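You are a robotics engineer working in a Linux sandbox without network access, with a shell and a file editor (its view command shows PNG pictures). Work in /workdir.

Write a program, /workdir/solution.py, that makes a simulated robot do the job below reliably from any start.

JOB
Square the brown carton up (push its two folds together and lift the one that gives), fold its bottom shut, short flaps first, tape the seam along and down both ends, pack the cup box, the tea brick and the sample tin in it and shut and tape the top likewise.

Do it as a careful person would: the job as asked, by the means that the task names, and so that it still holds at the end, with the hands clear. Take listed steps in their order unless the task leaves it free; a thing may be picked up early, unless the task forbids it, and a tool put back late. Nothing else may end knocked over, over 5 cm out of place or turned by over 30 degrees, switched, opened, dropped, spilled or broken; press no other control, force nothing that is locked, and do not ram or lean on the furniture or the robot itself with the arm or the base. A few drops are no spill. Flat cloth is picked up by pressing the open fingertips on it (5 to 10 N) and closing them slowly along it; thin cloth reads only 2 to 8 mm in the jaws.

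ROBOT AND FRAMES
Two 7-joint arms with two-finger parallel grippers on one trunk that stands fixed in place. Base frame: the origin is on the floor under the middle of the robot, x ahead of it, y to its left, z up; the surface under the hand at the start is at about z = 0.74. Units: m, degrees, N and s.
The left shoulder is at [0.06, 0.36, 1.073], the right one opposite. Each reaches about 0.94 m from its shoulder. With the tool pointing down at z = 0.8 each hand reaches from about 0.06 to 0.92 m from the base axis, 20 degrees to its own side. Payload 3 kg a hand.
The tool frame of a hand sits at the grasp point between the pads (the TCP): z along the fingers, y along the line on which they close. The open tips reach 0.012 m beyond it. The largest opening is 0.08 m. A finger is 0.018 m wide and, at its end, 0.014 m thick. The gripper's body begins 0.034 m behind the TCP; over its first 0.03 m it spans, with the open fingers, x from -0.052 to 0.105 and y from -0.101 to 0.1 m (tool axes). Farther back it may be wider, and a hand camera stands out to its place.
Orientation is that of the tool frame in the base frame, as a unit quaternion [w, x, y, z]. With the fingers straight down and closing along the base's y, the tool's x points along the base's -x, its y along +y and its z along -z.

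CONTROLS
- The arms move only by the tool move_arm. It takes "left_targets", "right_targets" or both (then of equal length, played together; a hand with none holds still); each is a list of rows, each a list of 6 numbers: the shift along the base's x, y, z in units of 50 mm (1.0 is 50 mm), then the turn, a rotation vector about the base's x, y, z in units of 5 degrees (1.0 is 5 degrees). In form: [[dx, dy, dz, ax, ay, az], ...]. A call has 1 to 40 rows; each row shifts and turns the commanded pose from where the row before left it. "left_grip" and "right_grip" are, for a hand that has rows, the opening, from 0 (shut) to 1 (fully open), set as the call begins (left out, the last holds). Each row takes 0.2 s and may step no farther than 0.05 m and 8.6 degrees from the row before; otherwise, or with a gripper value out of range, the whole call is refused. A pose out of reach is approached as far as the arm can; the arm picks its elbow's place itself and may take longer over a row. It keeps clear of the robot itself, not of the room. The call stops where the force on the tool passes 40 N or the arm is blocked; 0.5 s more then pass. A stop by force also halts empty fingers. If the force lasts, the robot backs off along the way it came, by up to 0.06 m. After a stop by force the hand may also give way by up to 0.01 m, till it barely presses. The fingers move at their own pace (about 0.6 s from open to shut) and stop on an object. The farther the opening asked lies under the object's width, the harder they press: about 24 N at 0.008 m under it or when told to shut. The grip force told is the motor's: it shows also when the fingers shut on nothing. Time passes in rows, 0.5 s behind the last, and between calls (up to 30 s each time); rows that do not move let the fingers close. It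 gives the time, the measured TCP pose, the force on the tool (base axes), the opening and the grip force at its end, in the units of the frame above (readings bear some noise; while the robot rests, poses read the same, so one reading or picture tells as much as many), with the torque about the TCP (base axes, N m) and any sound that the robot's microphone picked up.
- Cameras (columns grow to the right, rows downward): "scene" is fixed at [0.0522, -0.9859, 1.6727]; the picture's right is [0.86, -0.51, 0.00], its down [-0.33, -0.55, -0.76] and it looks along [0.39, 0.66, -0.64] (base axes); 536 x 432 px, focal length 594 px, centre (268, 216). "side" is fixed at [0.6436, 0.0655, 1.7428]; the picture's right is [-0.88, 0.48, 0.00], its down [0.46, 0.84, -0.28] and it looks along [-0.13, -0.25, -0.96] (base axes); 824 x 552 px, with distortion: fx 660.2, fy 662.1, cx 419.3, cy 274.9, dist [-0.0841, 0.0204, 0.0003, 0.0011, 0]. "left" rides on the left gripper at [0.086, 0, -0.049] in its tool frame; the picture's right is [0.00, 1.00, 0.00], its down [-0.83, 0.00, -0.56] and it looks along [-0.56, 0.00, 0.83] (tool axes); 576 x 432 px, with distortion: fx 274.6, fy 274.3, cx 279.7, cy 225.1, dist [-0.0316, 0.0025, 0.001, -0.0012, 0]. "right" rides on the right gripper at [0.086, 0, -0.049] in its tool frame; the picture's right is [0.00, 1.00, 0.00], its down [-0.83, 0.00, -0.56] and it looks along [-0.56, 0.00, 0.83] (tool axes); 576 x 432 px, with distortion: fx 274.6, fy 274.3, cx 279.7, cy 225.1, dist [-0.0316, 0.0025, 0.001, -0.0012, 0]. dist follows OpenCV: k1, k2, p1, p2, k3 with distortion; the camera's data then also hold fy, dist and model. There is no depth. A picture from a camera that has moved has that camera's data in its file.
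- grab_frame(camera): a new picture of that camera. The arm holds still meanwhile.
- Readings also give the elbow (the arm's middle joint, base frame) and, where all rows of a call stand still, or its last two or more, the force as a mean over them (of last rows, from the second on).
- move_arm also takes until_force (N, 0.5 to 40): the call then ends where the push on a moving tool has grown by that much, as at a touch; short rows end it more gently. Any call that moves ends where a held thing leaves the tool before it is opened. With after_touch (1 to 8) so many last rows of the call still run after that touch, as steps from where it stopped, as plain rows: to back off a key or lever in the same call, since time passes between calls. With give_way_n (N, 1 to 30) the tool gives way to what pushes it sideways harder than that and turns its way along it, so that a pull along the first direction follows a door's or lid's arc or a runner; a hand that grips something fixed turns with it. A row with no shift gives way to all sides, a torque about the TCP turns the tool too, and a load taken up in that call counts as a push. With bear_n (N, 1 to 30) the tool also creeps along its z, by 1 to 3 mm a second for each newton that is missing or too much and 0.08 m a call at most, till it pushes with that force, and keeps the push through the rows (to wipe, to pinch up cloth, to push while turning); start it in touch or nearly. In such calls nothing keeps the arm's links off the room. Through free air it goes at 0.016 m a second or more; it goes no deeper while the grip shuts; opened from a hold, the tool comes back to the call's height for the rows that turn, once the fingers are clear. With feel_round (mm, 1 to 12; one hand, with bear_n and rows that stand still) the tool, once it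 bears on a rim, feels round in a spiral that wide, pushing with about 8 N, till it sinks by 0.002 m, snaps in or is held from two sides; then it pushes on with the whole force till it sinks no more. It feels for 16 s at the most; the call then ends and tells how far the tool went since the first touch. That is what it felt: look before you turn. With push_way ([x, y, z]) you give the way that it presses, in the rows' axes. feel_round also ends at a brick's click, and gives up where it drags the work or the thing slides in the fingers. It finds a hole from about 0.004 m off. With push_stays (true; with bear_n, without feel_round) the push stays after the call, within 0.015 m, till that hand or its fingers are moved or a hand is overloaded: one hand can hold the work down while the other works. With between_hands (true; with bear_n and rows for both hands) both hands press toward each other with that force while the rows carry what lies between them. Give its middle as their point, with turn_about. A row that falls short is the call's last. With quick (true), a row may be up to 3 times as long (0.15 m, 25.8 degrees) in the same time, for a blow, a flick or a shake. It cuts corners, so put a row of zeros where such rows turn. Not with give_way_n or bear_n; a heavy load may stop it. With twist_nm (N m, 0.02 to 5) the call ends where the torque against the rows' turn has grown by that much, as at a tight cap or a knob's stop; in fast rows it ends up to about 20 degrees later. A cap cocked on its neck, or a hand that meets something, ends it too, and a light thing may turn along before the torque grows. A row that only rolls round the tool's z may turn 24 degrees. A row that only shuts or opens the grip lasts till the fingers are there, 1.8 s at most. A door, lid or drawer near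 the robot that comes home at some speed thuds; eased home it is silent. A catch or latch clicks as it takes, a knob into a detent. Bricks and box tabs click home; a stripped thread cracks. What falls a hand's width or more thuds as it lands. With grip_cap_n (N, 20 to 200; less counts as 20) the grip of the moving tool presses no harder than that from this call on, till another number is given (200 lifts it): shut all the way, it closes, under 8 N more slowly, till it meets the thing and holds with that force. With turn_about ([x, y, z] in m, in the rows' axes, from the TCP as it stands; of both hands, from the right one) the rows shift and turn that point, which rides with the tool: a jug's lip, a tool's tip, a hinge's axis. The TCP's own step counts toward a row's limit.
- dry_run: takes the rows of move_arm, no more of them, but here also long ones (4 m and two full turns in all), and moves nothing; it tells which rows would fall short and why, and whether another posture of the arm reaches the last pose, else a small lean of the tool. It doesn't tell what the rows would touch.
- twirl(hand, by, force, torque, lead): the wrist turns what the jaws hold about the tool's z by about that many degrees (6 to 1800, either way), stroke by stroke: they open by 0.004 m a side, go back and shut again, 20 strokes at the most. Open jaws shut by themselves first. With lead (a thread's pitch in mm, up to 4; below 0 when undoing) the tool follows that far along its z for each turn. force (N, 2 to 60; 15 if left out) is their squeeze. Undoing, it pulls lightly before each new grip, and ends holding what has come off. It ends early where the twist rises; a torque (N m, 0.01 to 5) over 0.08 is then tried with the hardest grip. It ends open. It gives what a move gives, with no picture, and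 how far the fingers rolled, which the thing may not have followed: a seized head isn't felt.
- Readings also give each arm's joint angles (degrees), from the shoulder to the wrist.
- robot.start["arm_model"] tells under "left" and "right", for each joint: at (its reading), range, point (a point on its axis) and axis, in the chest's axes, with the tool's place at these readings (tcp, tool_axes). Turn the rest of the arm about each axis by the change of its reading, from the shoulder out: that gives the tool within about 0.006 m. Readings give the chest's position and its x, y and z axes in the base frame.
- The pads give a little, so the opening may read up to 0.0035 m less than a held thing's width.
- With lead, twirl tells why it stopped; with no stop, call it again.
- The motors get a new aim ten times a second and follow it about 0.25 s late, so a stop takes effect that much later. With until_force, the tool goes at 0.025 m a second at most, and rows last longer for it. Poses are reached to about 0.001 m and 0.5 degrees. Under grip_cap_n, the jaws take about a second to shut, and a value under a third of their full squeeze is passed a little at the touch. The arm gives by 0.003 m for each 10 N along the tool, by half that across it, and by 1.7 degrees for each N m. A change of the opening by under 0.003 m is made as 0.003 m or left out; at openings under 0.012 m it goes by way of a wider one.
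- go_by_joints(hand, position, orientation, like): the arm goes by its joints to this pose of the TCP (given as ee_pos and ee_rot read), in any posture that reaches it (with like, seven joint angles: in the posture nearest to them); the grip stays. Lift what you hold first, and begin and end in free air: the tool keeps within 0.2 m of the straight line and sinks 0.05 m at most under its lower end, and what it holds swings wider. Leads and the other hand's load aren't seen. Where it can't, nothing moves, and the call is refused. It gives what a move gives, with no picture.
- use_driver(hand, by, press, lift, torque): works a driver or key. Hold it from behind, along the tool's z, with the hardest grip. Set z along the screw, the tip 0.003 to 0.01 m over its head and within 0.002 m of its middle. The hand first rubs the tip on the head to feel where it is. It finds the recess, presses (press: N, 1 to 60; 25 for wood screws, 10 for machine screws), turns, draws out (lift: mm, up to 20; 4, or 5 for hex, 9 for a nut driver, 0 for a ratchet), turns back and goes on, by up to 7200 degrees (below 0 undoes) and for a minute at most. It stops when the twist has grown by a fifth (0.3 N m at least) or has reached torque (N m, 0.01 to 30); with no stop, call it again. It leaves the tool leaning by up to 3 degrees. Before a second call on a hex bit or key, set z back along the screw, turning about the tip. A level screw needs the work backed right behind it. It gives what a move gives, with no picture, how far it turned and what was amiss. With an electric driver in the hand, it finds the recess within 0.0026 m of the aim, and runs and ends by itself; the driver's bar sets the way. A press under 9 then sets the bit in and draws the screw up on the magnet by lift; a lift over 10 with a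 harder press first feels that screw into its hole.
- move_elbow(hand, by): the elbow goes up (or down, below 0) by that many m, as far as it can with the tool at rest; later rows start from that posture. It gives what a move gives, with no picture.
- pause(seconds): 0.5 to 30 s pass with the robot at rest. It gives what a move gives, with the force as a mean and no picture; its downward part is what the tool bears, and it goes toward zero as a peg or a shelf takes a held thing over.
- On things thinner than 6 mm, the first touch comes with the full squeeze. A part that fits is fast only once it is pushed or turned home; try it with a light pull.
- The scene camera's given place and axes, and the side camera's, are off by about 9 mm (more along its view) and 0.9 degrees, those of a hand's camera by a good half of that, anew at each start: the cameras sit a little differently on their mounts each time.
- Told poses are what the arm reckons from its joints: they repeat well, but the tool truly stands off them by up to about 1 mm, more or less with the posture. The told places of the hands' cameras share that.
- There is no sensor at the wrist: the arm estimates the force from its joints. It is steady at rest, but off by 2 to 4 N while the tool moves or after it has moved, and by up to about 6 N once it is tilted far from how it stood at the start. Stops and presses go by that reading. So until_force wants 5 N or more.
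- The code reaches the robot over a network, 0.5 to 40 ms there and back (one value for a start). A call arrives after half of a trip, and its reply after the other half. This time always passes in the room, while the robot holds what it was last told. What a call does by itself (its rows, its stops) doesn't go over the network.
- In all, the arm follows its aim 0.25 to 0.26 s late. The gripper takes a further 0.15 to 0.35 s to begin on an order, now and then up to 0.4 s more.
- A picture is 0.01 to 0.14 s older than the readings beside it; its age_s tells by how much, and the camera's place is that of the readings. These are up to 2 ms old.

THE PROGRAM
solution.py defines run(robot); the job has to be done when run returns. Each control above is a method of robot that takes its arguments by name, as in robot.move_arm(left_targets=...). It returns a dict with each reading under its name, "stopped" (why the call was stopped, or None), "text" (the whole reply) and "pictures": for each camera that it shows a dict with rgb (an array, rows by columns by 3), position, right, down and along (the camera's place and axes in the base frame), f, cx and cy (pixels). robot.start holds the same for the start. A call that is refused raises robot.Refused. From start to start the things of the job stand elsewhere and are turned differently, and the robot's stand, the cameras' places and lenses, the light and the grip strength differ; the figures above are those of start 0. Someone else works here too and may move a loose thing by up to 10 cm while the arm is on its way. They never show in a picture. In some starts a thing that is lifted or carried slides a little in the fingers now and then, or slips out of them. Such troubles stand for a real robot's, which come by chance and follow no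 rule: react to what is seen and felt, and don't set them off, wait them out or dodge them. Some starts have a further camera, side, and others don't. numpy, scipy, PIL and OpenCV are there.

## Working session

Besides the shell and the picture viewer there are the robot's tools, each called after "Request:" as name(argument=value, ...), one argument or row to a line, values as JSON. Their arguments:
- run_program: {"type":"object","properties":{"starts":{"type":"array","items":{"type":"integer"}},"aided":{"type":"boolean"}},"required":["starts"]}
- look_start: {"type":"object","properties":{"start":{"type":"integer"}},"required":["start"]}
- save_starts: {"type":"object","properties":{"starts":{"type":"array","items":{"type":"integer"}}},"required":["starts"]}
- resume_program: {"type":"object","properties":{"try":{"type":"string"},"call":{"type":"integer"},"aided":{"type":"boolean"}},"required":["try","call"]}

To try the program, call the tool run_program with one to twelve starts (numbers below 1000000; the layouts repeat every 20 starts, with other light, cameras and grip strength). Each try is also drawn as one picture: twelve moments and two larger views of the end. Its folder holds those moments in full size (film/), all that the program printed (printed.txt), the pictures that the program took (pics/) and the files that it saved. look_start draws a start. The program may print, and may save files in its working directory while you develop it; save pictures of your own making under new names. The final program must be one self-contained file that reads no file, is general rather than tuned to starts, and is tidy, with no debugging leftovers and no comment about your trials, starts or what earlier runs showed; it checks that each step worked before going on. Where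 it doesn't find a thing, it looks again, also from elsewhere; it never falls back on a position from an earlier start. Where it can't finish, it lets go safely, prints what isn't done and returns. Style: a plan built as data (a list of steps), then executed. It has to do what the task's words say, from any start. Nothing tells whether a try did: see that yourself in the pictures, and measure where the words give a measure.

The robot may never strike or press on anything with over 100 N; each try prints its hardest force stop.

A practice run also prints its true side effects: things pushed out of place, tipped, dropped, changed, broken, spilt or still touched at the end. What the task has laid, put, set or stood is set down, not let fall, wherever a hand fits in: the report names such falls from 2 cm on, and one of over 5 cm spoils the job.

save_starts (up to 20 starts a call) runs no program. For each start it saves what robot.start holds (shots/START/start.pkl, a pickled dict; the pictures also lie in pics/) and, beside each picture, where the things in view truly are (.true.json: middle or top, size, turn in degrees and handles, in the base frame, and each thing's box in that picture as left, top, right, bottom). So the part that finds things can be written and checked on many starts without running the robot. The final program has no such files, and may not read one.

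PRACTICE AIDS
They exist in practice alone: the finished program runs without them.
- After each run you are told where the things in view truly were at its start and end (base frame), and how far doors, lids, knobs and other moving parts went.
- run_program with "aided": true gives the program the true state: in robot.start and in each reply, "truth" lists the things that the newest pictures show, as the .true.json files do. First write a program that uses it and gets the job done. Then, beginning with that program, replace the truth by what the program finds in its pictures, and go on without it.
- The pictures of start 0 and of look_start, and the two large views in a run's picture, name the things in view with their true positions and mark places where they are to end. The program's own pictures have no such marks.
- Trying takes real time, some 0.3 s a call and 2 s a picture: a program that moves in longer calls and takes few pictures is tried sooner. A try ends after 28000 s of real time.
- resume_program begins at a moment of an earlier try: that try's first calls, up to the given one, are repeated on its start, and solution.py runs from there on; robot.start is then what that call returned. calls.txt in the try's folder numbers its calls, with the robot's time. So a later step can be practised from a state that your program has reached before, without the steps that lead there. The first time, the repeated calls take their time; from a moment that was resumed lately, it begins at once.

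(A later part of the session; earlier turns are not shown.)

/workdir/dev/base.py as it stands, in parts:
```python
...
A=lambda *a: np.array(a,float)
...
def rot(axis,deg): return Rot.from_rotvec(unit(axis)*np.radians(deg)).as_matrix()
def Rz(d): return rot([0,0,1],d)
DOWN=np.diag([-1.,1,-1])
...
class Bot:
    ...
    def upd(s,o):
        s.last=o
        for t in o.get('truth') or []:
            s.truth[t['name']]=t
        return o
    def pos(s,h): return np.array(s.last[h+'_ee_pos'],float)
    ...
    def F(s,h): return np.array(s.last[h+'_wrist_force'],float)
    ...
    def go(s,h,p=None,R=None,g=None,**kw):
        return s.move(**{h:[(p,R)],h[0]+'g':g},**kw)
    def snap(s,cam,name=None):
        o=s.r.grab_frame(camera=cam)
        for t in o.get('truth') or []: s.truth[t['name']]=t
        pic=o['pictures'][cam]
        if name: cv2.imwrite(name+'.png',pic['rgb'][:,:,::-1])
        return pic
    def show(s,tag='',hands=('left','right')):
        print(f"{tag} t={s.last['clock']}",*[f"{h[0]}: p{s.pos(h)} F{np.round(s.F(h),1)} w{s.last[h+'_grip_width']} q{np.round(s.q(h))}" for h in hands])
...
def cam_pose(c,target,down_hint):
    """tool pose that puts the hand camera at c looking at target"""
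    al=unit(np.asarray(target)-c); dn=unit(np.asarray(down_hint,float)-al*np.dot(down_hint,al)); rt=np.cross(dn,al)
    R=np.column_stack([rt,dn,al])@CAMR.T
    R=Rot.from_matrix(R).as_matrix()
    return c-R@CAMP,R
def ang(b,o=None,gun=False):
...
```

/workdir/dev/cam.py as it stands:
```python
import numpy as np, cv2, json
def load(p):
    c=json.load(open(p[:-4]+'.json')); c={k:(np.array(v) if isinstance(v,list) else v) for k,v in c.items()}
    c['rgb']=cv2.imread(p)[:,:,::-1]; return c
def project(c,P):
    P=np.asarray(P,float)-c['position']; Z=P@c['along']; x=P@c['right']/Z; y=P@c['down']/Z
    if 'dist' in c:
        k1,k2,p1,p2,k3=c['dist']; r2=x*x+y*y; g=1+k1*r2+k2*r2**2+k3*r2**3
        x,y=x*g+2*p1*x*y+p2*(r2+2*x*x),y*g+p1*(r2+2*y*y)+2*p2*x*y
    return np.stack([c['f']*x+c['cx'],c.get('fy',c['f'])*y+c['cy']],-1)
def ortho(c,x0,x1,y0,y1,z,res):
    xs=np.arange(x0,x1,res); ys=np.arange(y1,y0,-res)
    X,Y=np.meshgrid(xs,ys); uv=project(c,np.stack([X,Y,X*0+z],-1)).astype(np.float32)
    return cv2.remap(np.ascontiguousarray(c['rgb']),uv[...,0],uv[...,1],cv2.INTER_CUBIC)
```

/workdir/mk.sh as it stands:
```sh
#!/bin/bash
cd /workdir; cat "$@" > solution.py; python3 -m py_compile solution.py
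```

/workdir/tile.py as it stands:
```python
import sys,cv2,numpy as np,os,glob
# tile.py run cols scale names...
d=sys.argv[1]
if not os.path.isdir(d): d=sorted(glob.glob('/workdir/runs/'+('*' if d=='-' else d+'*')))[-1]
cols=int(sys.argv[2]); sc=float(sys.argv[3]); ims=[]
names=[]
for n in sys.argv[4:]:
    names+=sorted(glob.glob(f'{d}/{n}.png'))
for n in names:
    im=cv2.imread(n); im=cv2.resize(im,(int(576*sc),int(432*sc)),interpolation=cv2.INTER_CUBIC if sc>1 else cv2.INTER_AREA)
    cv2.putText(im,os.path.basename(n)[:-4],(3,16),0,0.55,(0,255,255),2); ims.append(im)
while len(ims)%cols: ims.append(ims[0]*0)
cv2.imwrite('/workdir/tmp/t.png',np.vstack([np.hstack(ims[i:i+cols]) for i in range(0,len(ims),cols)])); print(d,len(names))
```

Request:
run_program(
  starts=[15],
  aided=true,
)

```text
start 15: the program ran to its end; ended at 35 s after 31 calls; force stops 0; side effects: carton left is still touched; tape gun is still touched; picture: runs/010_start15/film.png
truly, at the start (base frame, m): brown carton middle [0.5, 0.002, 0.742], turned -93.0 degrees; cup box middle [0.567, 0.316, 0.762], turned -6.0 degrees; brown carton inside top [0.451, 0.004, 0.813], turned -93.0 degrees; tea brick middle [0.655, 0.188, 0.753], turned 141.0 degrees; sample tin middle [0.442, 0.283, 0.762], turned 162.0 degrees; small caddy middle [0.523, 0.415, 0.765], turned 90.0 degrees; clay lid rest middle [0.37, 0.425, 0.753], turned 90.0 degrees; celadon cup middle [0.445, 0.47, 0.755], turned 90.0 degrees; celadon strainer middle [0.605, 0.445, 0.752], turned 90.0 degrees; brown carton back bottom flap middle [0.401, -0.133, 0.751], turned to 0.0 degrees (shut 90.0, open 0.0); caddy stopper middle [0.523, 0.49, 0.751], turned 90.0 degrees; brown carton front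 bottom flap middle [0.409, 0.007, 0.742], turned to 0.0 degrees (shut 90.0, open 0.0); brown carton left bottom flap middle [0.415, 0.037, 0.748], turned to 0.0 degrees (shut 90.0, open 0.0); brown carton back wall middle [0.492, -0.138, 0.751], turned to 178.0 degrees (shut 90.0, open 0.0); brown carton right bottom flap middle [0.403, -0.163, 0.744], turned to -0.0 degrees (shut 90.0, open 0.0); brown carton left wall middle [0.502, 0.032, 0.748], turned to 2.0 degrees (shut 90.0, open 0.0)
truly, at the end (base frame, m): brown carton middle [0.501, 0.001, 0.742], turned -93.0 degrees; cup box middle [0.567, 0.316, 0.762], turned -6.0 degrees; brown carton inside top [0.451, 0.004, 0.813], turned -93.0 degrees; tea brick middle [0.655, 0.188, 0.753], turned 141.0 degrees; sample tin middle [0.442, 0.283, 0.762], turned 162.0 degrees; brown carton left wall middle [0.502, 0.032, 0.748], turned to 2.0 degrees (shut 90.0, open 0.0); red tape gun middle [0.386, -0.119, 0.95], turned 0.0 degrees; brown carton left bottom flap middle [0.415, 0.037, 0.748], turned to 0.0 degrees (shut 90.0, open 0.0); brown carton left top flap middle [0.59, 0.026, 0.748], turned to 0.0 degrees (shut 90.0, open 0.0); brown carton front bottom flap middle [0.409, 0.007, 0.742], turned to 0.0 degrees (shut 90.0, open 0.0); brown carton front top flap middle [0.592, -0.004, 0.742], turned to 0.1 degrees (shut 90.0, open 0.0); brown carton back wall middle [0.492, -0.138, 0.751], turned to 178.0 degrees (shut 90.0, open 0.0); brown carton back bottom flap middle [0.401, -0.133, 0.751], turned to 0.0 degrees (shut 90.0, open 0.0); brown carton back top flap middle [0.584, -0.144, 0.75], turned to 0.5 degrees (shut 90.0, open 0.0); brown carton right wall middle [0.491, -0.168, 0.744], turned to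 2.0 degrees (shut 90.0, open 0.0); brown carton right top flap middle [0.578, -0.173, 0.744], turned to -0.1 degrees (shut 90.0, open 0.0)
truly, parts that move: brown carton back bottom flap turns from 90 (shut) to 0 (open) degrees: 0 at the start, 0 to 0 on the way, 0 at the end; brown carton front bottom flap turns from 90 (shut) to 0 (open) degrees: 0 at the start, 0 to 0.1 on the way, 0 at the end; brown carton left bottom flap turns from 90 (shut) to 0 (open) degrees: 0 at the start, 0 to 0 on the way, 0 at the end; brown carton back wall turns from 90 (shut) to 0 (open) degrees: 178 at the start, 178 to 178 on the way, 178 at the end; brown carton right bottom flap turns from 90 (shut) to 0 (open) degrees: -0 at the start, -0 to -0 on the way, -0 at the end; brown carton left wall turns from 90 (shut) to 0 (open) degrees: 2 at the start, 2 to 2 on the way, 2 at the end; brown carton right wall turns from 90 (shut) to 0 (open) degrees: 2 at the start, 2 to 2 on the way, 2 at the end; brown carton right top flap turns from 90 (shut) to 0 (open) degrees: -0 at the start, -0.1 to -0 on the way, -0.1 at the end
0.0218 33.3 [ 0.8 -0.8  1.8]
[ 0.3  0.5 -4.6] [-0.27, 0.26, 0.07] rw=2 | c[0.5, 0.002, 0.742] y-93.0 t0 | g[0.573, -0.356, 0.889] y-1.0 t0
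 t=16.4 r: p[ 0.4582 -0.1195  0.9955] F[ 1.   0.3 -0.6] w0.0218 q[ 29.   6. -24. 148.  96.  90. -23.]
[-0.16, 0.28, 0.5] rw=2 | c[0.5, 0.002, 0.742] y-93.0 t0 | g[0.504, -0.119, 0.979] y1.0 t91
 t=23.5 l: p[0.4993 0.0704 0.7627] F[-0.9 -0.7  2. ] w0.048 q[ 10.  32.  22. 134.  22.   8. -84.]
 t=27.4 r: p[ 0.459  -0.119   0.9059] F[ 0.1  0.3 -0.2] w0.0218 q[ 26.  23. -21. 143.  99.  96. -35.]
rw=2 | c[0.501, 0.001, 0.742] y-93.0 t0 | g[0.506, -0.118, 0.891] y1.0 t90
[ 0.4294 -0.1186  0.9055] [3.3 0.7 1.3] None rw=2 | c[0.501, 0.001, 0.742] y-93.0 t0 | g[0.477, -0.118, 0.891] y1.0 t90 []
[ 0.3993 -0.1189  0.9056] [2.4 0.9 2. ] None rw=2 | c[0.501, 0.001, 0.742] y-93.0 t0 | g[0.446, -0.119, 0.891] y1.0 t90 []
[ 0.3692 -0.1186  0.9054] [0.9 1.6 2.4] None rw=2 | c[0.501, 0.001, 0.742] y-93.0 t0 | g[0.416, -0.118, 0.891] y1.0 t90 []
[ 0.3392 -0.1188  0.9062] [1.5 0.5 3.8] None rw=2 | c[0.501, 0.001, 0.742] y-93.0 t0 | g[0.386, -0.119, 0.891] y1.0 t90 []
[ 0.339  -0.119   0.9251] [ 0.3  1.7 -2.5] None  | c[0.501, 0.001, 0.742] y-93.0 t0 | g[0.386, -0.119, 0.91] y1.0 t90
[ 0.3391 -0.1187  0.9452] [ 0.8  1.2 -3.2] None  | c[0.501, 0.001, 0.742] y-93.0 t0 | g[0.386, -0.119, 0.93] y0.0 t90
[ 0.3395 -0.1189  0.9651] [ 2.2  1.  -1.2] None  | c[0.501, 0.001, 0.742] y-93.0 t0 | g[0.386, -0.119, 0.95] y0.0 t90
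.048
left_grip_force: 0.1
left_joint angles: [9.9, 32.5, 22.1, 133.8, 22.0, 8.3, -83.7]
left_elbow: [0.2849, 0.289, 1.2991]
right_ee_pos: [0.3395, -0.1189, 0.9651]
right_ee_rot: [-0.229, 0.23, 0.669, 0.668]
right_wrist_force: [2.2, 1.0, -1.2]
right_torque: [-0.21, 0.17, 0.53]
right_grip_width: 0.0218
right_grip_force: 32.8
right_joint angles: [27.2, -3.3, -19.6, 166.1, 96.9, 86.7, -35.4]
right_elbow: [0.1261, -0.357, 1.3931]
right joints allow a turn about the tool's z of: [150.0, -170.0]
chest position: [-0.0, 0.0, 1.0731]
chest axes: [[1.0, 0.0, -0.0001], [0.0, 1.0, 0.0], [0.0001, 0.0, 1.0]]
```

```bash
cd /workdir; python3 tile.py - 3 1 'a?'; cat $(ls -d runs/* | tail -1)/printed.txt | cut -c1-250 | head -6
```

```text
/workdir/runs/010_start15 9
0.0218 33.3 [ 0.8 -0.8  1.8]
[ 0.3  0.5 -4.6] [-0.27, 0.26, 0.07] rw=2 | c[0.5, 0.002, 0.742] y-93.0 t0 | g[0.573, -0.356, 0.889] y-1.0 t0
 t=16.4 r: p[ 0.4582 -0.1195  0.9955] F[ 1.   0.3 -0.6] w0.0218 q[ 29.   6. -24. 148.  96.  90. -23.]
[-0.16, 0.28, 0.5] rw=2 | c[0.5, 0.002, 0.742] y-93.0 t0 | g[0.504, -0.119, 0.979] y1.0 t91
 t=23.5 l: p[0.4993 0.0704 0.7627] F[-0.9 -0.7  2. ] w0.048 q[ 10.  32.  22. 134.  22.   8. -84.]
 t=27.4 r: p[ 0.459  -0.119   0.9059] F[ 0.1  0.3 -0.2] w0.0218 q[ 26.  23. -21. 143.  99.  96. -35.]
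```

View /workdir/tmp/t.png

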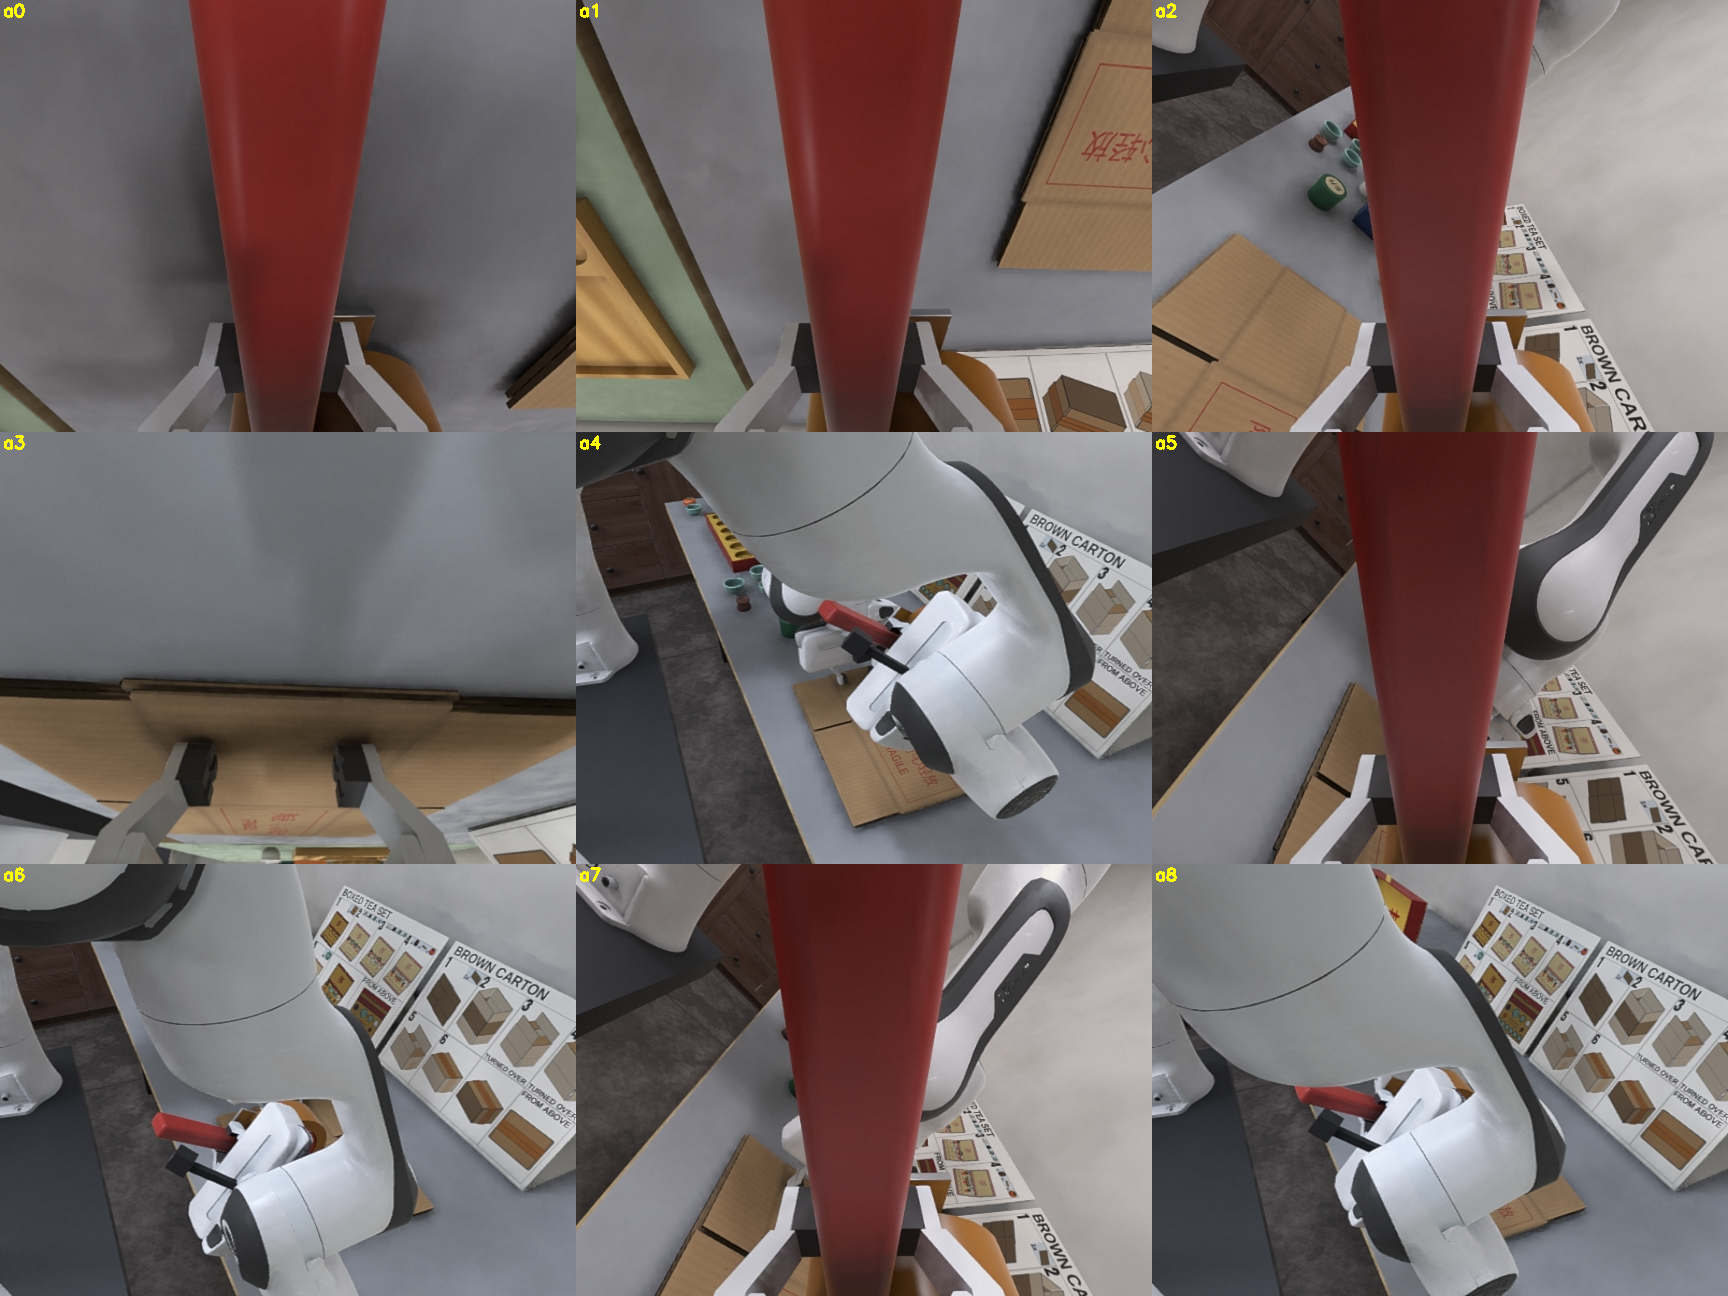

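```bash
cd /workdir; cat > dev/e4.py <<'E'
def run(robot):
    b=Bot(robot); z=A(0,0,1)
    b.go('right',A(0.45,-0.33,1.0),DOWN); b.snap('right')
    b.snap('scene')
    g=b.truth['red tape gun']; Rg=Rz(g['yaw']); O=A(*g['centre'])-Rg@A(-0.1415,0.0505,0)
    G=A(-0.187,0.034,0); TG=DOWN
    p=O+Rg@G
    b.go('right',p+z*0.1,Rg@TG,g=0.6); b.go('right',p)
    b.go('right',g=0.0,grip_cap_n=200); b.upd(robot.pause(seconds=1))
    b.go('right',p+z*0.12,step=0.02)
    def gun(o,psi,yaw=0):
        R=Rz(yaw)@rot([0,1,0],psi)@rot([1,0,0],90)
        return o+R@G,R@TG
    b.go('right',p+z*0.25)
    b.go('right',*gun(A(0.58,-0.12,0.85),40))
    b.go('left',*cam_pose(A(0.56,0.06,0.87),A(0.54,-0.12,0.80),A(0,-1,1)),g=1); b.show('',['left'])
    b.go('right',*gun(A(0.58,-0.12,0.775),40))
    def pr(o): print(b.pos('right'),b.F('right'),b.last['right_torque'],o['stopped'],ang(b,gun=True)[6:],[k for k in o if k not in robot.start and 'allow' not in k])
    pr(b.go('right',*gun(A(0.58,-0.12,0.74),40),until_force=7,step=0.002))
    b.snap('left','a0')
    pr(b.upd(robot.move_arm(right_targets=[[0,0,-0.03,0,0,0]]*3)))
    for i in range(3):
        pr(b.upd(robot.move_arm(right_targets=[[-0.2,0,0,0,0,0]]*3)))
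        b.snap('left','a%d'%(i+1))
    for i in range(5):
        pr(b.upd(robot.move_arm(right_targets=[[0.1*(i>1),0,0.15,0,0,0]]*2)))
        b.snap('left','a%d'%(i+4))
E
./mk.sh dev/base.py dev/e4.py
```

```text
(no output)
```

Request:
run_program(
  starts=[15],
  aided=true,
)

```text
start 15: the program ran to its end; ended at 31 s after 31 calls; force stops 0; side effects: tape gun is still touched; picture: runs/011_start15/film.png
truly, at the start (base frame, m): brown carton middle [0.5, 0.002, 0.742], turned -93.0 degrees; cup box middle [0.567, 0.316, 0.762], turned -6.0 degrees; brown carton inside top [0.451, 0.004, 0.813], turned -93.0 degrees; tea brick middle [0.655, 0.188, 0.753], turned 141.0 degrees; sample tin middle [0.442, 0.283, 0.762], turned 162.0 degrees; small caddy middle [0.523, 0.415, 0.765], turned 90.0 degrees; clay lid rest middle [0.37, 0.425, 0.753], turned 90.0 degrees; celadon cup middle [0.445, 0.47, 0.755], turned 90.0 degrees; celadon strainer middle [0.605, 0.445, 0.752], turned 90.0 degrees; brown carton back bottom flap middle [0.401, -0.133, 0.751], turned to 0.0 degrees (shut 90.0, open 0.0); caddy stopper middle [0.523, 0.49, 0.751], turned 90.0 degrees; brown carton front bottom flap middle [0.409, 0.007, 0.742], turned to 0.0 degrees (shut 90.0, open 0.0); brown carton left bottom flap middle [0.415, 0.037, 0.748], turned to 0.0 degrees (shut 90.0, open 0.0); brown carton back wall middle [0.492, -0.138, 0.751], turned to 178.0 degrees (shut 90.0, open 0.0); brown carton right bottom flap middle [0.403, -0.163, 0.744], turned to -0.0 degrees (shut 90.0, open 0.0); brown carton left wall middle [0.502, 0.032, 0.748], turned to 2.0 degrees (shut 90.0, open 0.0)
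truly, at the end (base frame, m): brown carton middle [0.5, 0.002, 0.742], turned -93.0 degrees; cup box middle [0.567, 0.316, 0.762], turned -6.0 degrees; brown carton inside top [0.451, 0.004, 0.813], turned -93.0 degrees; tea brick middle [0.655, 0.188, 0.753], turned 141.0 degrees; sample tin middle [0.442, 0.283, 0.762], turned 162.0 degrees; red tape gun middle [0.447, -0.12, 0.961], turned 1.0 degrees; brown carton front top flap middle [0.592, -0.004, 0.742], turned to 0.0 degrees (shut 90.0, open 0.0); brown carton left top flap middle [0.589, 0.027, 0.748], turned to 0.0 degrees (shut 90.0, open 0.0); brown carton left wall middle [0.502, 0.032, 0.748], turned to 2.0 degrees (shut 90.0, open 0.0); brown carton back top flap middle [0.584, -0.143, 0.75], turned to 0.4 degrees (shut 90.0, open 0.0); brown carton back wall middle [0.492, -0.138, 0.751], turned to 178.0 degrees (shut 90.0, open 0.0); brown carton front bottom flap middle [0.409, 0.007, 0.742], turned to -0.0 degrees (shut 90.0, open 0.0); brown carton left bottom flap middle [0.415, 0.037, 0.748], turned to 0.0 degrees (shut 90.0, open 0.0); brown carton back bottom flap middle [0.401, -0.133, 0.751], turned to 0.0 degrees (shut 90.0, open 0.0); brown carton right bottom flap middle [0.403, -0.163, 0.744], turned to 0.0 degrees (shut 90.0, open 0.0); leaflet middle [0.858, -0.058, 0.873], turned -89.0 degrees
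truly, parts that move: brown carton back bottom flap turns from 90 (shut) to 0 (open) degrees: 0 at the start, 0 to 0 on the way, 0 at the end; brown carton front bottom flap turns from 90 (shut) to 0 (open) degrees: 0 at the start, 0 to 0 on the way, -0 at the end; brown carton left bottom flap turns from 90 (shut) to 0 (open) degrees: 0 at the start, 0 to 0 on the way, 0 at the end; brown carton back wall turns from 90 (shut) to 0 (open) degrees: 178 at the start, 178 to 178 on the way, 178 at the end; brown carton right bottom flap turns from 90 (shut) to 0 (open) degrees: -0 at the start, -0 to -0 on the way, 0 at the end; brown carton left wall turns from 90 (shut) to 0 (open) degrees: 2 at the start, 2 to 2 on the way, 2 at the end; brown carton right wall turns from 90 (shut) to 0 (open) degrees: 2 at the start, 2 to 2 on the way, 2 at the end; brown carton right top flap turns from 90 (shut) to 0 (open) degrees: -0 at the start, -0.1 to -0 on the way, 0 at the end
 t=17.8 l: p[ 0.5529 -0.0389  0.8788] F[-2.5 -0.4 -0.4] w0.08 q[ 16.  28.  20. 115.  45.  33. -98.]
[ 0.4597 -0.1193  0.9057] [ 1.3 -0.2 -0.3] [-0.23, 0.06, 0.35] stopped in row 11 (right hand): the force on the tool changed by as much as was asked; the commanded pose now lies on the row's line, as far along as the tool got  c[0.5, 0.002, 0.742] y-93.0 t0 | g[0.507, -0.12, 0.891] y0.0 t90 ['stopped in row 11 (right hand)']
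[ 0.4601 -0.1192  0.9029] [0.8 0.2 7. ] [-0.25, -0.63, 0.38] None  c[0.5, 0.002, 0.743] y-93.0 t1 | g[0.508, -0.119, 0.889] y1.0 t91 []
[ 0.4292 -0.1196  0.9024] [1.8 1.1 5.4] [-0.09, -0.84, 0.35] None  c[0.5, 0.002, 0.744] y-93.0 t1 | g[0.477, -0.12, 0.888] y1.0 t91 []
[ 0.399  -0.1198  0.9029] [2.9 0.7 8.1] [-0.29, -0.8, 0.57] None  c[0.5, 0.002, 0.744] y-93.0 t1 | g[0.447, -0.12, 0.889] y1.0 t91 []
[ 0.3699 -0.1195  0.9027] [1.2 0.9 3.5] [0.08, -0.63, 0.35] None  c[0.5, 0.001, 0.745] y-93.0 t2 | g[0.418, -0.12, 0.889] y0.0 t91 []
[ 0.3698 -0.1192  0.9157] [-0.3  0.5 -1.9] [-0.23, 0.13, 0.19] None  c[0.5, 0.002, 0.742] y-93.0 t0 | g[0.417, -0.12, 0.9] y1.0 t91 []
[ 0.369  -0.1192  0.9309] [ 2.5  1.1 -1.7] [-0.1, 0.06, 0.45] None  c[0.5, 0.002, 0.742] y-93.0 t0 | g[0.416, -0.12, 0.915] y1.0 t91 []
[ 0.3794 -0.1195  0.9463] [ 1.2  0.3 -2.3] [-0.1, 0.08, 0.3] None  c[0.5, 0.002, 0.742] y-93.0 t0 | g[0.427, -0.12, 0.931] y1.0 t91 []
[ 0.3894 -0.1201  0.9612] [ 0.4  1.7 -1.7] [-0.21, 0.17, 0.32] None  c[0.5, 0.002, 0.742] y-93.0 t0 | g[0.437, -0.12, 0.946] y1.0 t91 []
[ 0.4003 -0.1196  0.9767] [ 0.8  1.2 -1. ] [-0.17, 0.17, 0.42] None  c[0.5, 0.002, 0.742] y-93.0 t0 | g[0.447, -0.12, 0.961] y1.0 t91 []
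```

```bash
cd /workdir; python3 tile.py - 3 1 'a?'; python3 -c "
import cv2; a=cv2.imread('tmp/t.png'); cv2.imwrite('tmp/t.png',a[::-1,::-1])"
```

```text
/workdir/runs/011_start15 9
```

View /workdir/tmp/t.png

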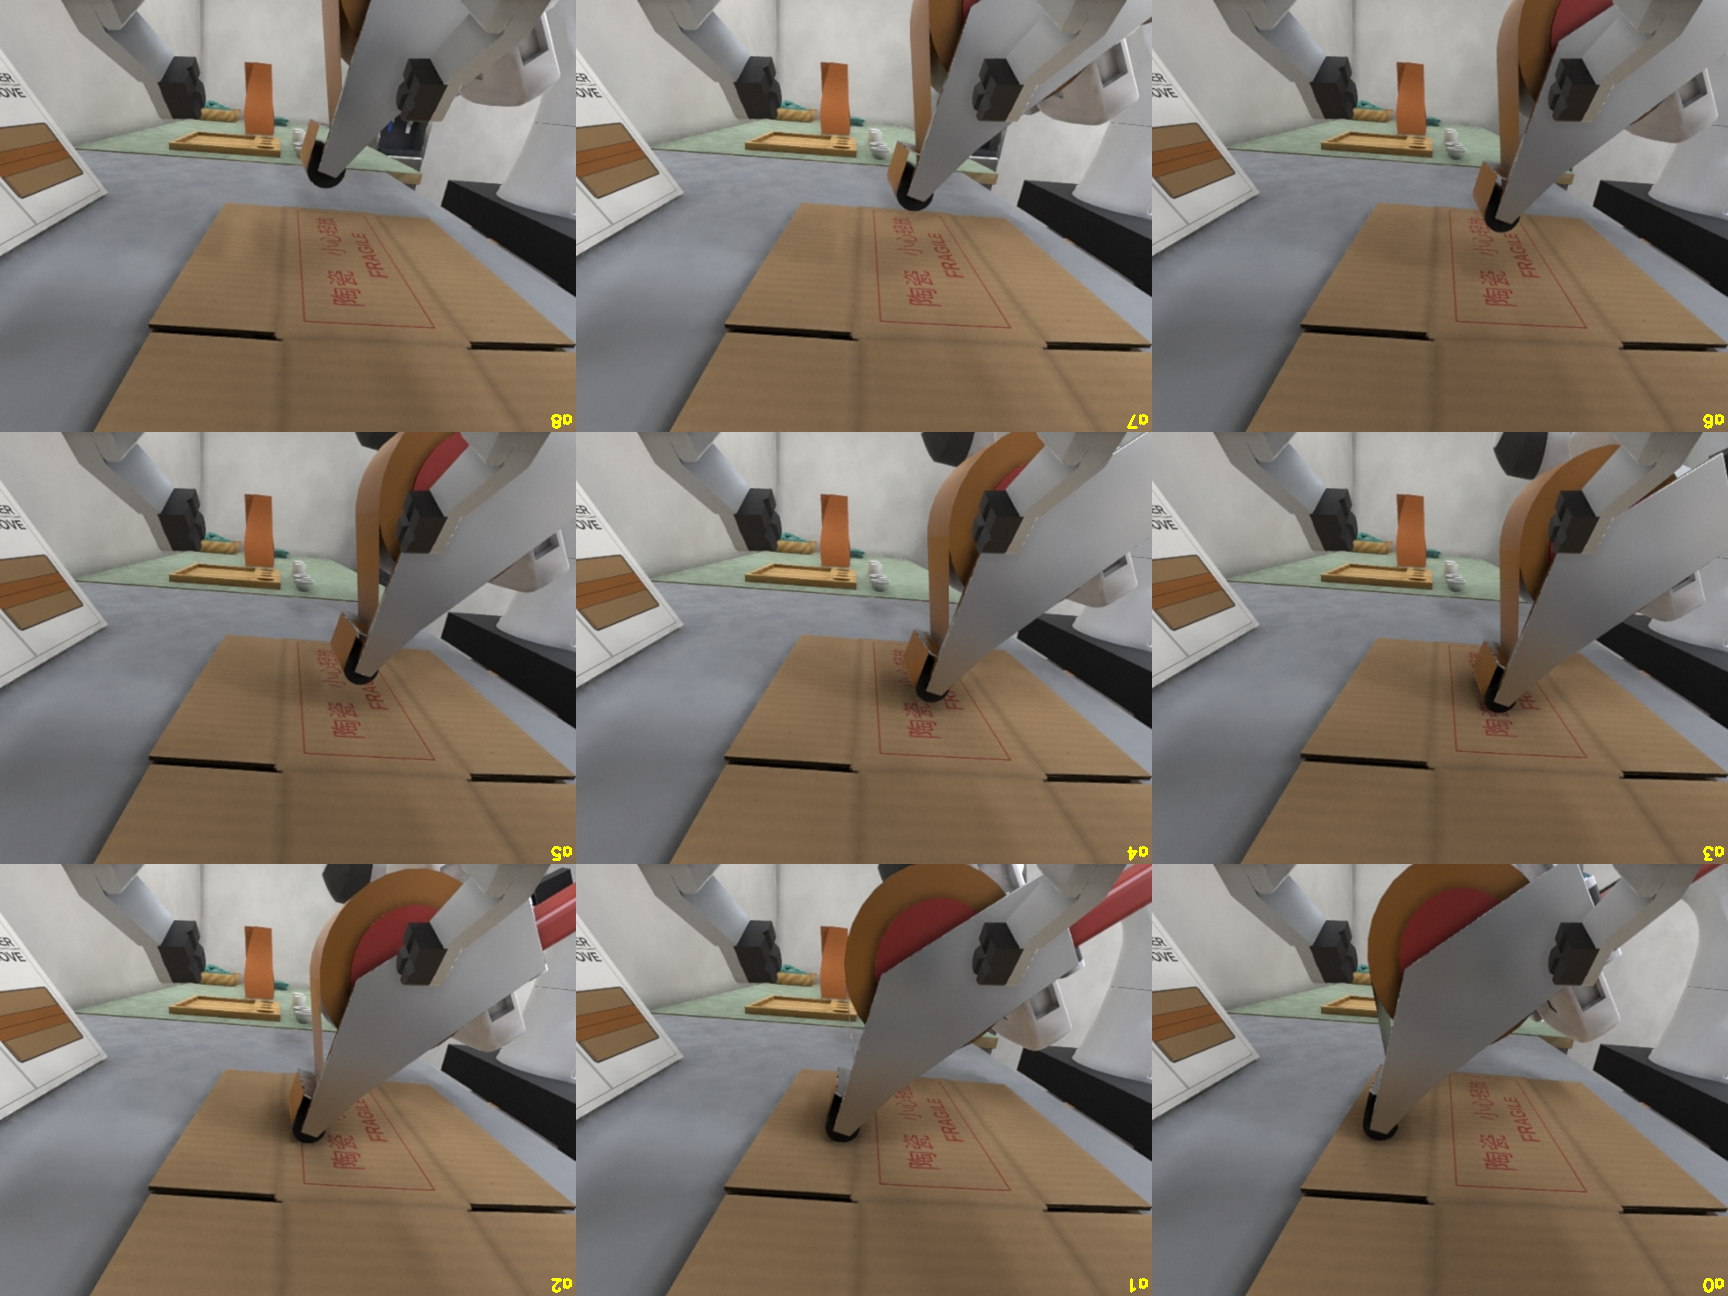

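```bash
cd /workdir; sed -i 's/    cv2.putText(im,os.path/    if os.environ.get("FLIP"): im=im[::-1,::-1].copy()\n    cv2.putText(im,os.path/' tile.py; cat > dev/e4.py <<'E'
def run(robot):
    b=Bot(robot); z=A(0,0,1)
    b.go('right',A(0.45,-0.33,1.0),DOWN); b.snap('right')
    b.snap('scene')
    g=b.truth['red tape gun']; Rg=Rz(g['yaw']); O=A(*g['centre'])-Rg@A(-0.1415,0.0505,0)
    G=A(-0.187,0.034,0); TG=DOWN
    p=O+Rg@G
    b.go('right',p+z*0.1,Rg@TG,g=0.6); b.go('right',p)
    b.go('right',g=0.0,grip_cap_n=200); b.upd(robot.pause(seconds=1))
    b.go('right',p+z*0.12,step=0.02)
    def gun(o,psi,yaw=0):
        R=Rz(yaw)@rot([0,1,0],psi)@rot([1,0,0],90)
        return o+R@G,R@TG
    b.go('right',p+z*0.25)
    b.go('left',*cam_pose(A(0.56,0.21,0.90),A(0.54,0.03,0.80),A(0,-1,1)),g=1)
    def pr(o): print(b.F('right'),b.last['right_torque'][1],(o['stopped'] or '')[:10],ang(b,gun=True)[-34:],[k for k in o if k not in robot.start and 'allow' not in k and 'stopped' not in k])
    for k,(psi,n) in enumerate(((40,3),(10,7),(70,7))):
        b.go('right',*gun(A(0.52,0.032,0.85),psi))
        b.go('right',*gun(A(0.52,0.032,0.775),psi))
        b.go('right',*gun(A(0.52,0.032,0.74),psi),until_force=7,step=0.002)
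        pr(b.upd(robot.move_arm(right_targets=[[0,0,-0.04,0,0,0]]*n)))
        b.upd(robot.pause(seconds=2))
        pr(b.upd(robot.move_arm(right_targets=[[-0.1,0,0,0,0,0]]*8)))
        b.snap('left','a%d0'%k)
        pr(b.upd(robot.move_arm(right_targets=[[-0.1,0,0,0,0,0]]*8)))
        b.snap('left','a%d1'%k)
        pr(b.upd(robot.move_arm(right_targets=[[0,0,0.2,0,0,0]]*4)))
        b.snap('left','a%d2'%k)
E
./mk.sh dev/base.py dev/e4.py
```

```text
(no output)
```

Request:
run_program(
  starts=[15],
  aided=true,
)

```text
start 15: the program ran to its end; ended at 61 s after 43 calls; force stops 2, the hardest at 45 N; side effects: tape gun is still touched; picture: runs/012_start15/film.png
truly, at the start (base frame, m): brown carton middle [0.5, 0.002, 0.742], turned -93.0 degrees; cup box middle [0.567, 0.316, 0.762], turned -6.0 degrees; brown carton inside top [0.451, 0.004, 0.813], turned -93.0 degrees; tea brick middle [0.655, 0.188, 0.753], turned 141.0 degrees; sample tin middle [0.442, 0.283, 0.762], turned 162.0 degrees; small caddy middle [0.523, 0.415, 0.765], turned 90.0 degrees; clay lid rest middle [0.37, 0.425, 0.753], turned 90.0 degrees; celadon cup middle [0.445, 0.47, 0.755], turned 90.0 degrees; celadon strainer middle [0.605, 0.445, 0.752], turned 90.0 degrees; brown carton back bottom flap middle [0.401, -0.133, 0.751], turned to 0.0 degrees (shut 90.0, open 0.0); caddy stopper middle [0.523, 0.49, 0.751], turned 90.0 degrees; brown carton front bottom flap middle [0.409, 0.007, 0.742], turned to 0.0 degrees (shut 90.0, open 0.0); brown carton left bottom flap middle [0.415, 0.037, 0.748], turned to 0.0 degrees (shut 90.0, open 0.0); brown carton back wall middle [0.492, -0.138, 0.751], turned to 178.0 degrees (shut 90.0, open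 0.0); brown carton right bottom flap middle [0.403, -0.163, 0.744], turned to -0.0 degrees (shut 90.0, open 0.0); brown carton left wall middle [0.502, 0.032, 0.748], turned to 2.0 degrees (shut 90.0, open 0.0)
truly, at the end (base frame, m): brown carton middle [0.5, 0.002, 0.742], turned -93.0 degrees; cup box middle [0.567, 0.316, 0.762], turned -6.0 degrees; brown carton inside top [0.451, 0.004, 0.813], turned -93.0 degrees; tea brick middle [0.655, 0.188, 0.753], turned 141.0 degrees; sample tin middle [0.442, 0.283, 0.762], turned 162.0 degrees; red tape gun middle [0.438, 0.03, 0.94], turned -6.0 degrees; brown carton left top flap middle [0.589, 0.027, 0.748], turned to 0.0 degrees (shut 90.0, open 0.0); brown carton left wall middle [0.502, 0.032, 0.748], turned to 2.0 degrees (shut 90.0, open 0.0); brown carton front top flap middle [0.592, -0.004, 0.742], turned to 0.1 degrees (shut 90.0, open 0.0); brown carton left bottom flap middle [0.415, 0.037, 0.748], turned to 0.4 degrees (shut 90.0, open 0.0); brown carton front bottom flap middle [0.409, 0.007, 0.742], turned to 0.1 degrees (shut 90.0, open 0.0); brown carton back bottom flap middle [0.401, -0.133, 0.751], turned to 0.0 degrees (shut 90.0, open 0.0); brown carton back wall middle [0.492, -0.138, 0.751], turned to 178.0 degrees (shut 90.0, open 0.0); brown carton back top flap middle [0.584, -0.143, 0.751], turned to 0.0 degrees (shut 90.0, open 0.0); brown carton right bottom flap middle [0.403, -0.163, 0.744], turned to -0.0 degrees (shut 90.0, open 0.0); brown carton right wall middle [0.491, -0.168, 0.744], turned to 2.0 degrees (shut 90.0, open 0.0)
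truly, parts that move: brown carton back bottom flap turns from 90 (shut) to 0 (open) degrees: 0 at the start, 0 to 0 on the way, 0 at the end; brown carton front bottom flap turns from 90 (shut) to 0 (open) degrees: 0 at the start, 0 to 0.1 on the way, 0.1 at the end; brown carton left bottom flap turns from 90 (shut) to 0 (open) degrees: 0 at the start, 0 to 0.4 on the way, 0.4 at the end; brown carton back wall turns from 90 (shut) to 0 (open) degrees: 178 at the start, 178 to 178 on the way, 178 at the end; brown carton right bottom flap turns from 90 (shut) to 0 (open) degrees: -0 at the start, -0 to -0 on the way, -0 at the end; brown carton left wall turns from 90 (shut) to 0 (open) degrees: 2 at the start, 2 to 2 on the way, 2 at the end; brown carton right wall turns from 90 (shut) to 0 (open) degrees: 2 at the start, 2 to 2 on the way, 2 at the end; brown carton right top flap turns from 90 (shut) to 0 (open) degrees: -0 at the start, -0 to -0 on the way, -0 at the end
[1.3 1.4 7.4] -0.64   | g[0.446, 0.033, 0.887] y1.0 t90 []
[1.9 0.5 5.4] -0.8   | g[0.407, 0.032, 0.886] y1.0 t90 []
[3.  0.4 5.4] -0.91   | g[0.367, 0.032, 0.886] y1.0 t90 []
[ 0.5  1.8 -2. ] 0.25   | g[0.365, 0.033, 0.923] y1.0 t90 []
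  STOP stopped in row 2 (right hand): the force on the tool passed its limit at 40 N (the readings are from after the
[-1.8  2.9 39.2] 0.65   | g[0.391, 0.035, 0.848] y0.0 t89 ['stops so far']
[ 1.1  0.7 -1.4] 0.17 stopped in  | g[0.378, 0.036, 0.854] y1.0 t88 ['stops so far']
[3.2 1.7 1.1] 0.12   | g[0.339, 0.035, 0.853] y1.0 t89 ['stops so far']
[ 0.8  0.9 -2.8] 0.02  0 | g[0.34, 0.035, 0.893] y1.0 t89 ['stops so far']
[-3.   1.3 30.9] -0.53   | g[0.521, 0.035, 0.912] y0.0 t90 ['stops so far']
[ 4.3  1.6 12.8] -1.13   | g[0.485, 0.033, 0.91] y-1.0 t89 ['stops so far']
[ 3.5  1.2 14.2] -1.02   | g[0.445, 0.032, 0.91] y-1.0 t89 ['stops so far']
[-0.4  1.5 -1.1] 0.04   | g[0.438, 0.03, 0.939] y-6.0 t88 ['stops so far']
```

```bash
cd /workdir; FLIP=1 python3 tile.py - 3 0.8 'a??'
```

```text
/workdir/runs/012_start15 9
```

View /workdir/tmp/t.png

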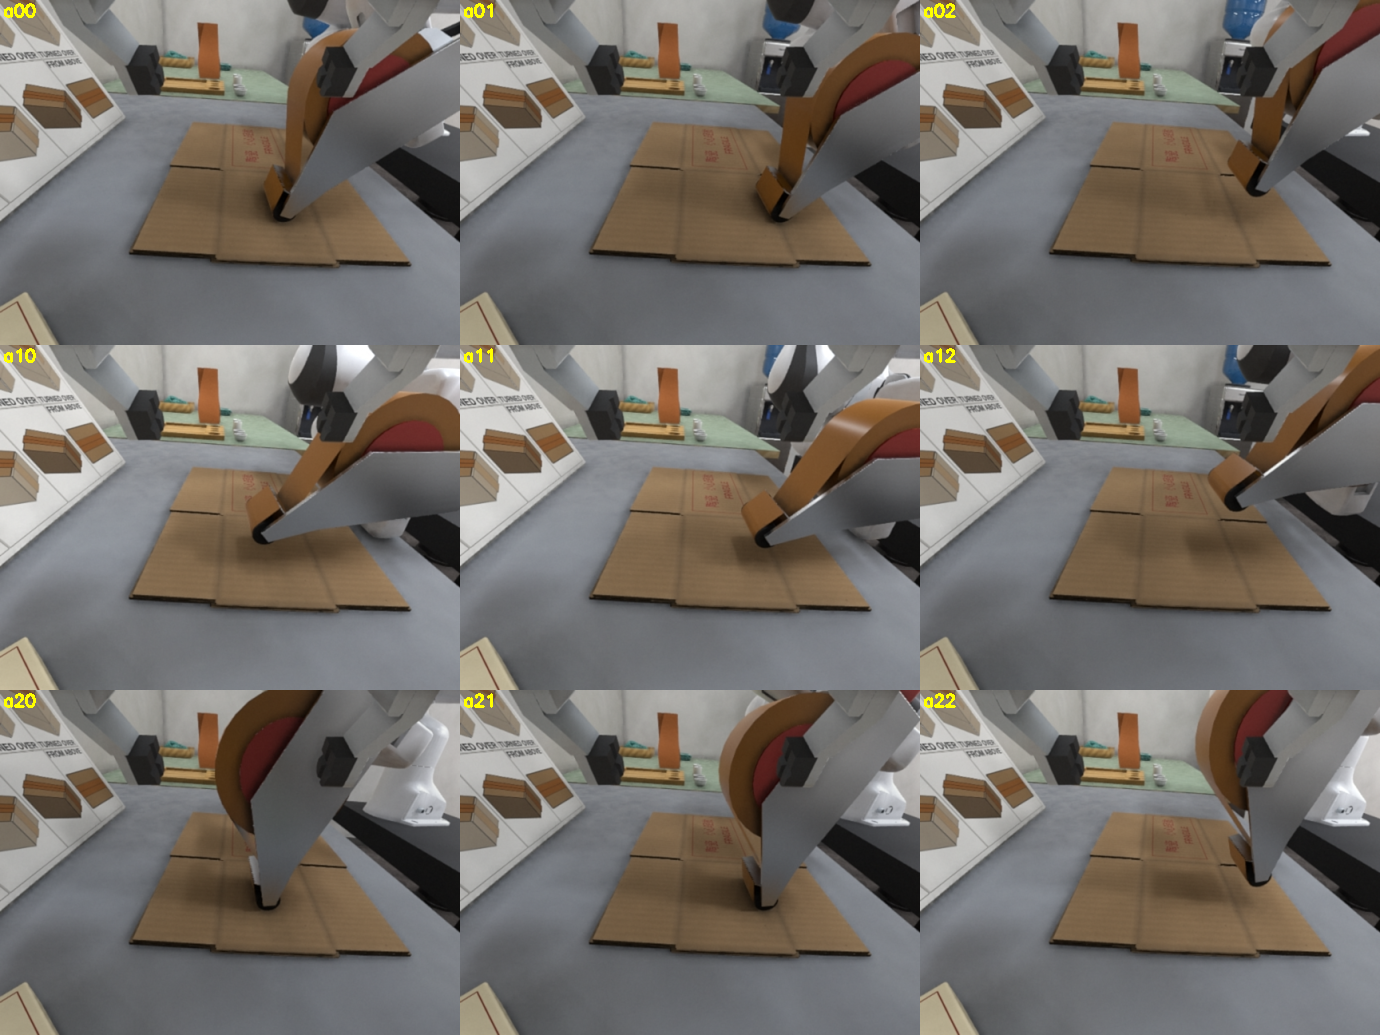

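```bash
cd /workdir
python3 - <<'E'
import sys,pickle; sys.path.insert(0,'/workdir/dev')
from cam import *
out=[]
for s in range(20):
    d=pickle.load(open(f'/workdir/shots/{s}/start.pkl','rb'))['pictures']
    x0,x1,y0,y1,res=0.15,0.9,-0.72,0.5,0.003
    xs=np.arange(x0,x1,res); ys=np.arange(y1,y0,-res); X,Y=np.meshgrid(xs,ys); P=np.stack([X,Y,X*0+0.755],-1)
    im=np.zeros(X.shape+(3,),np.uint8); best=np.full(X.shape,-1e9)
    for k in ('scene','side','left','right'):
        c=d[k]; uv=project(c,P); h,w=c['rgb'].shape[:2]
        ok=(uv[...,0]>0)&(uv[...,0]<w-1)&(uv[...,1]>0)&(uv[...,1]<(h-1 if k[0]=='s' else 310))&((P-c['position'])@c['along']>0.05)
        o=ortho(c,x0,x1,y0,y1,0.755,res); sat=o.max(2).astype(int)-o.min(2)
        sc=np.where(ok,(sat>35)*100+{'scene':1,'side':2,'left':3,'right':3}[k]*1.0-(o.min(2)>175)*5,-1e9)
        m=sc>best; im[m]=o[m]; best[m]=sc[m]
    im=np.ascontiguousarray(np.rot90(im)[:,:,::-1])
    for y in np.arange(-0.6,0.5,0.2):
        X=int((y1-y)/res); cv2.line(im,(X,0),(X,im.shape[0]),(255,255,0) if abs(y)>.01 else (0,255,255),1)
    for x in (0.3,0.5,0.7):
        Y=int((x1-x)/res); cv2.line(im,(0,Y),(im.shape[1],Y),(255,255,0),1)
    cv2.putText(im,str(s),(5,22),0,0.8,(0,0,255),2); out.append(im)
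cv2.imwrite('/workdir/tmp/t.png',np.vstack([np.hstack(out[i:i+4]) for i in range(0,20,4)]))
E
```

```text
(no output)
```

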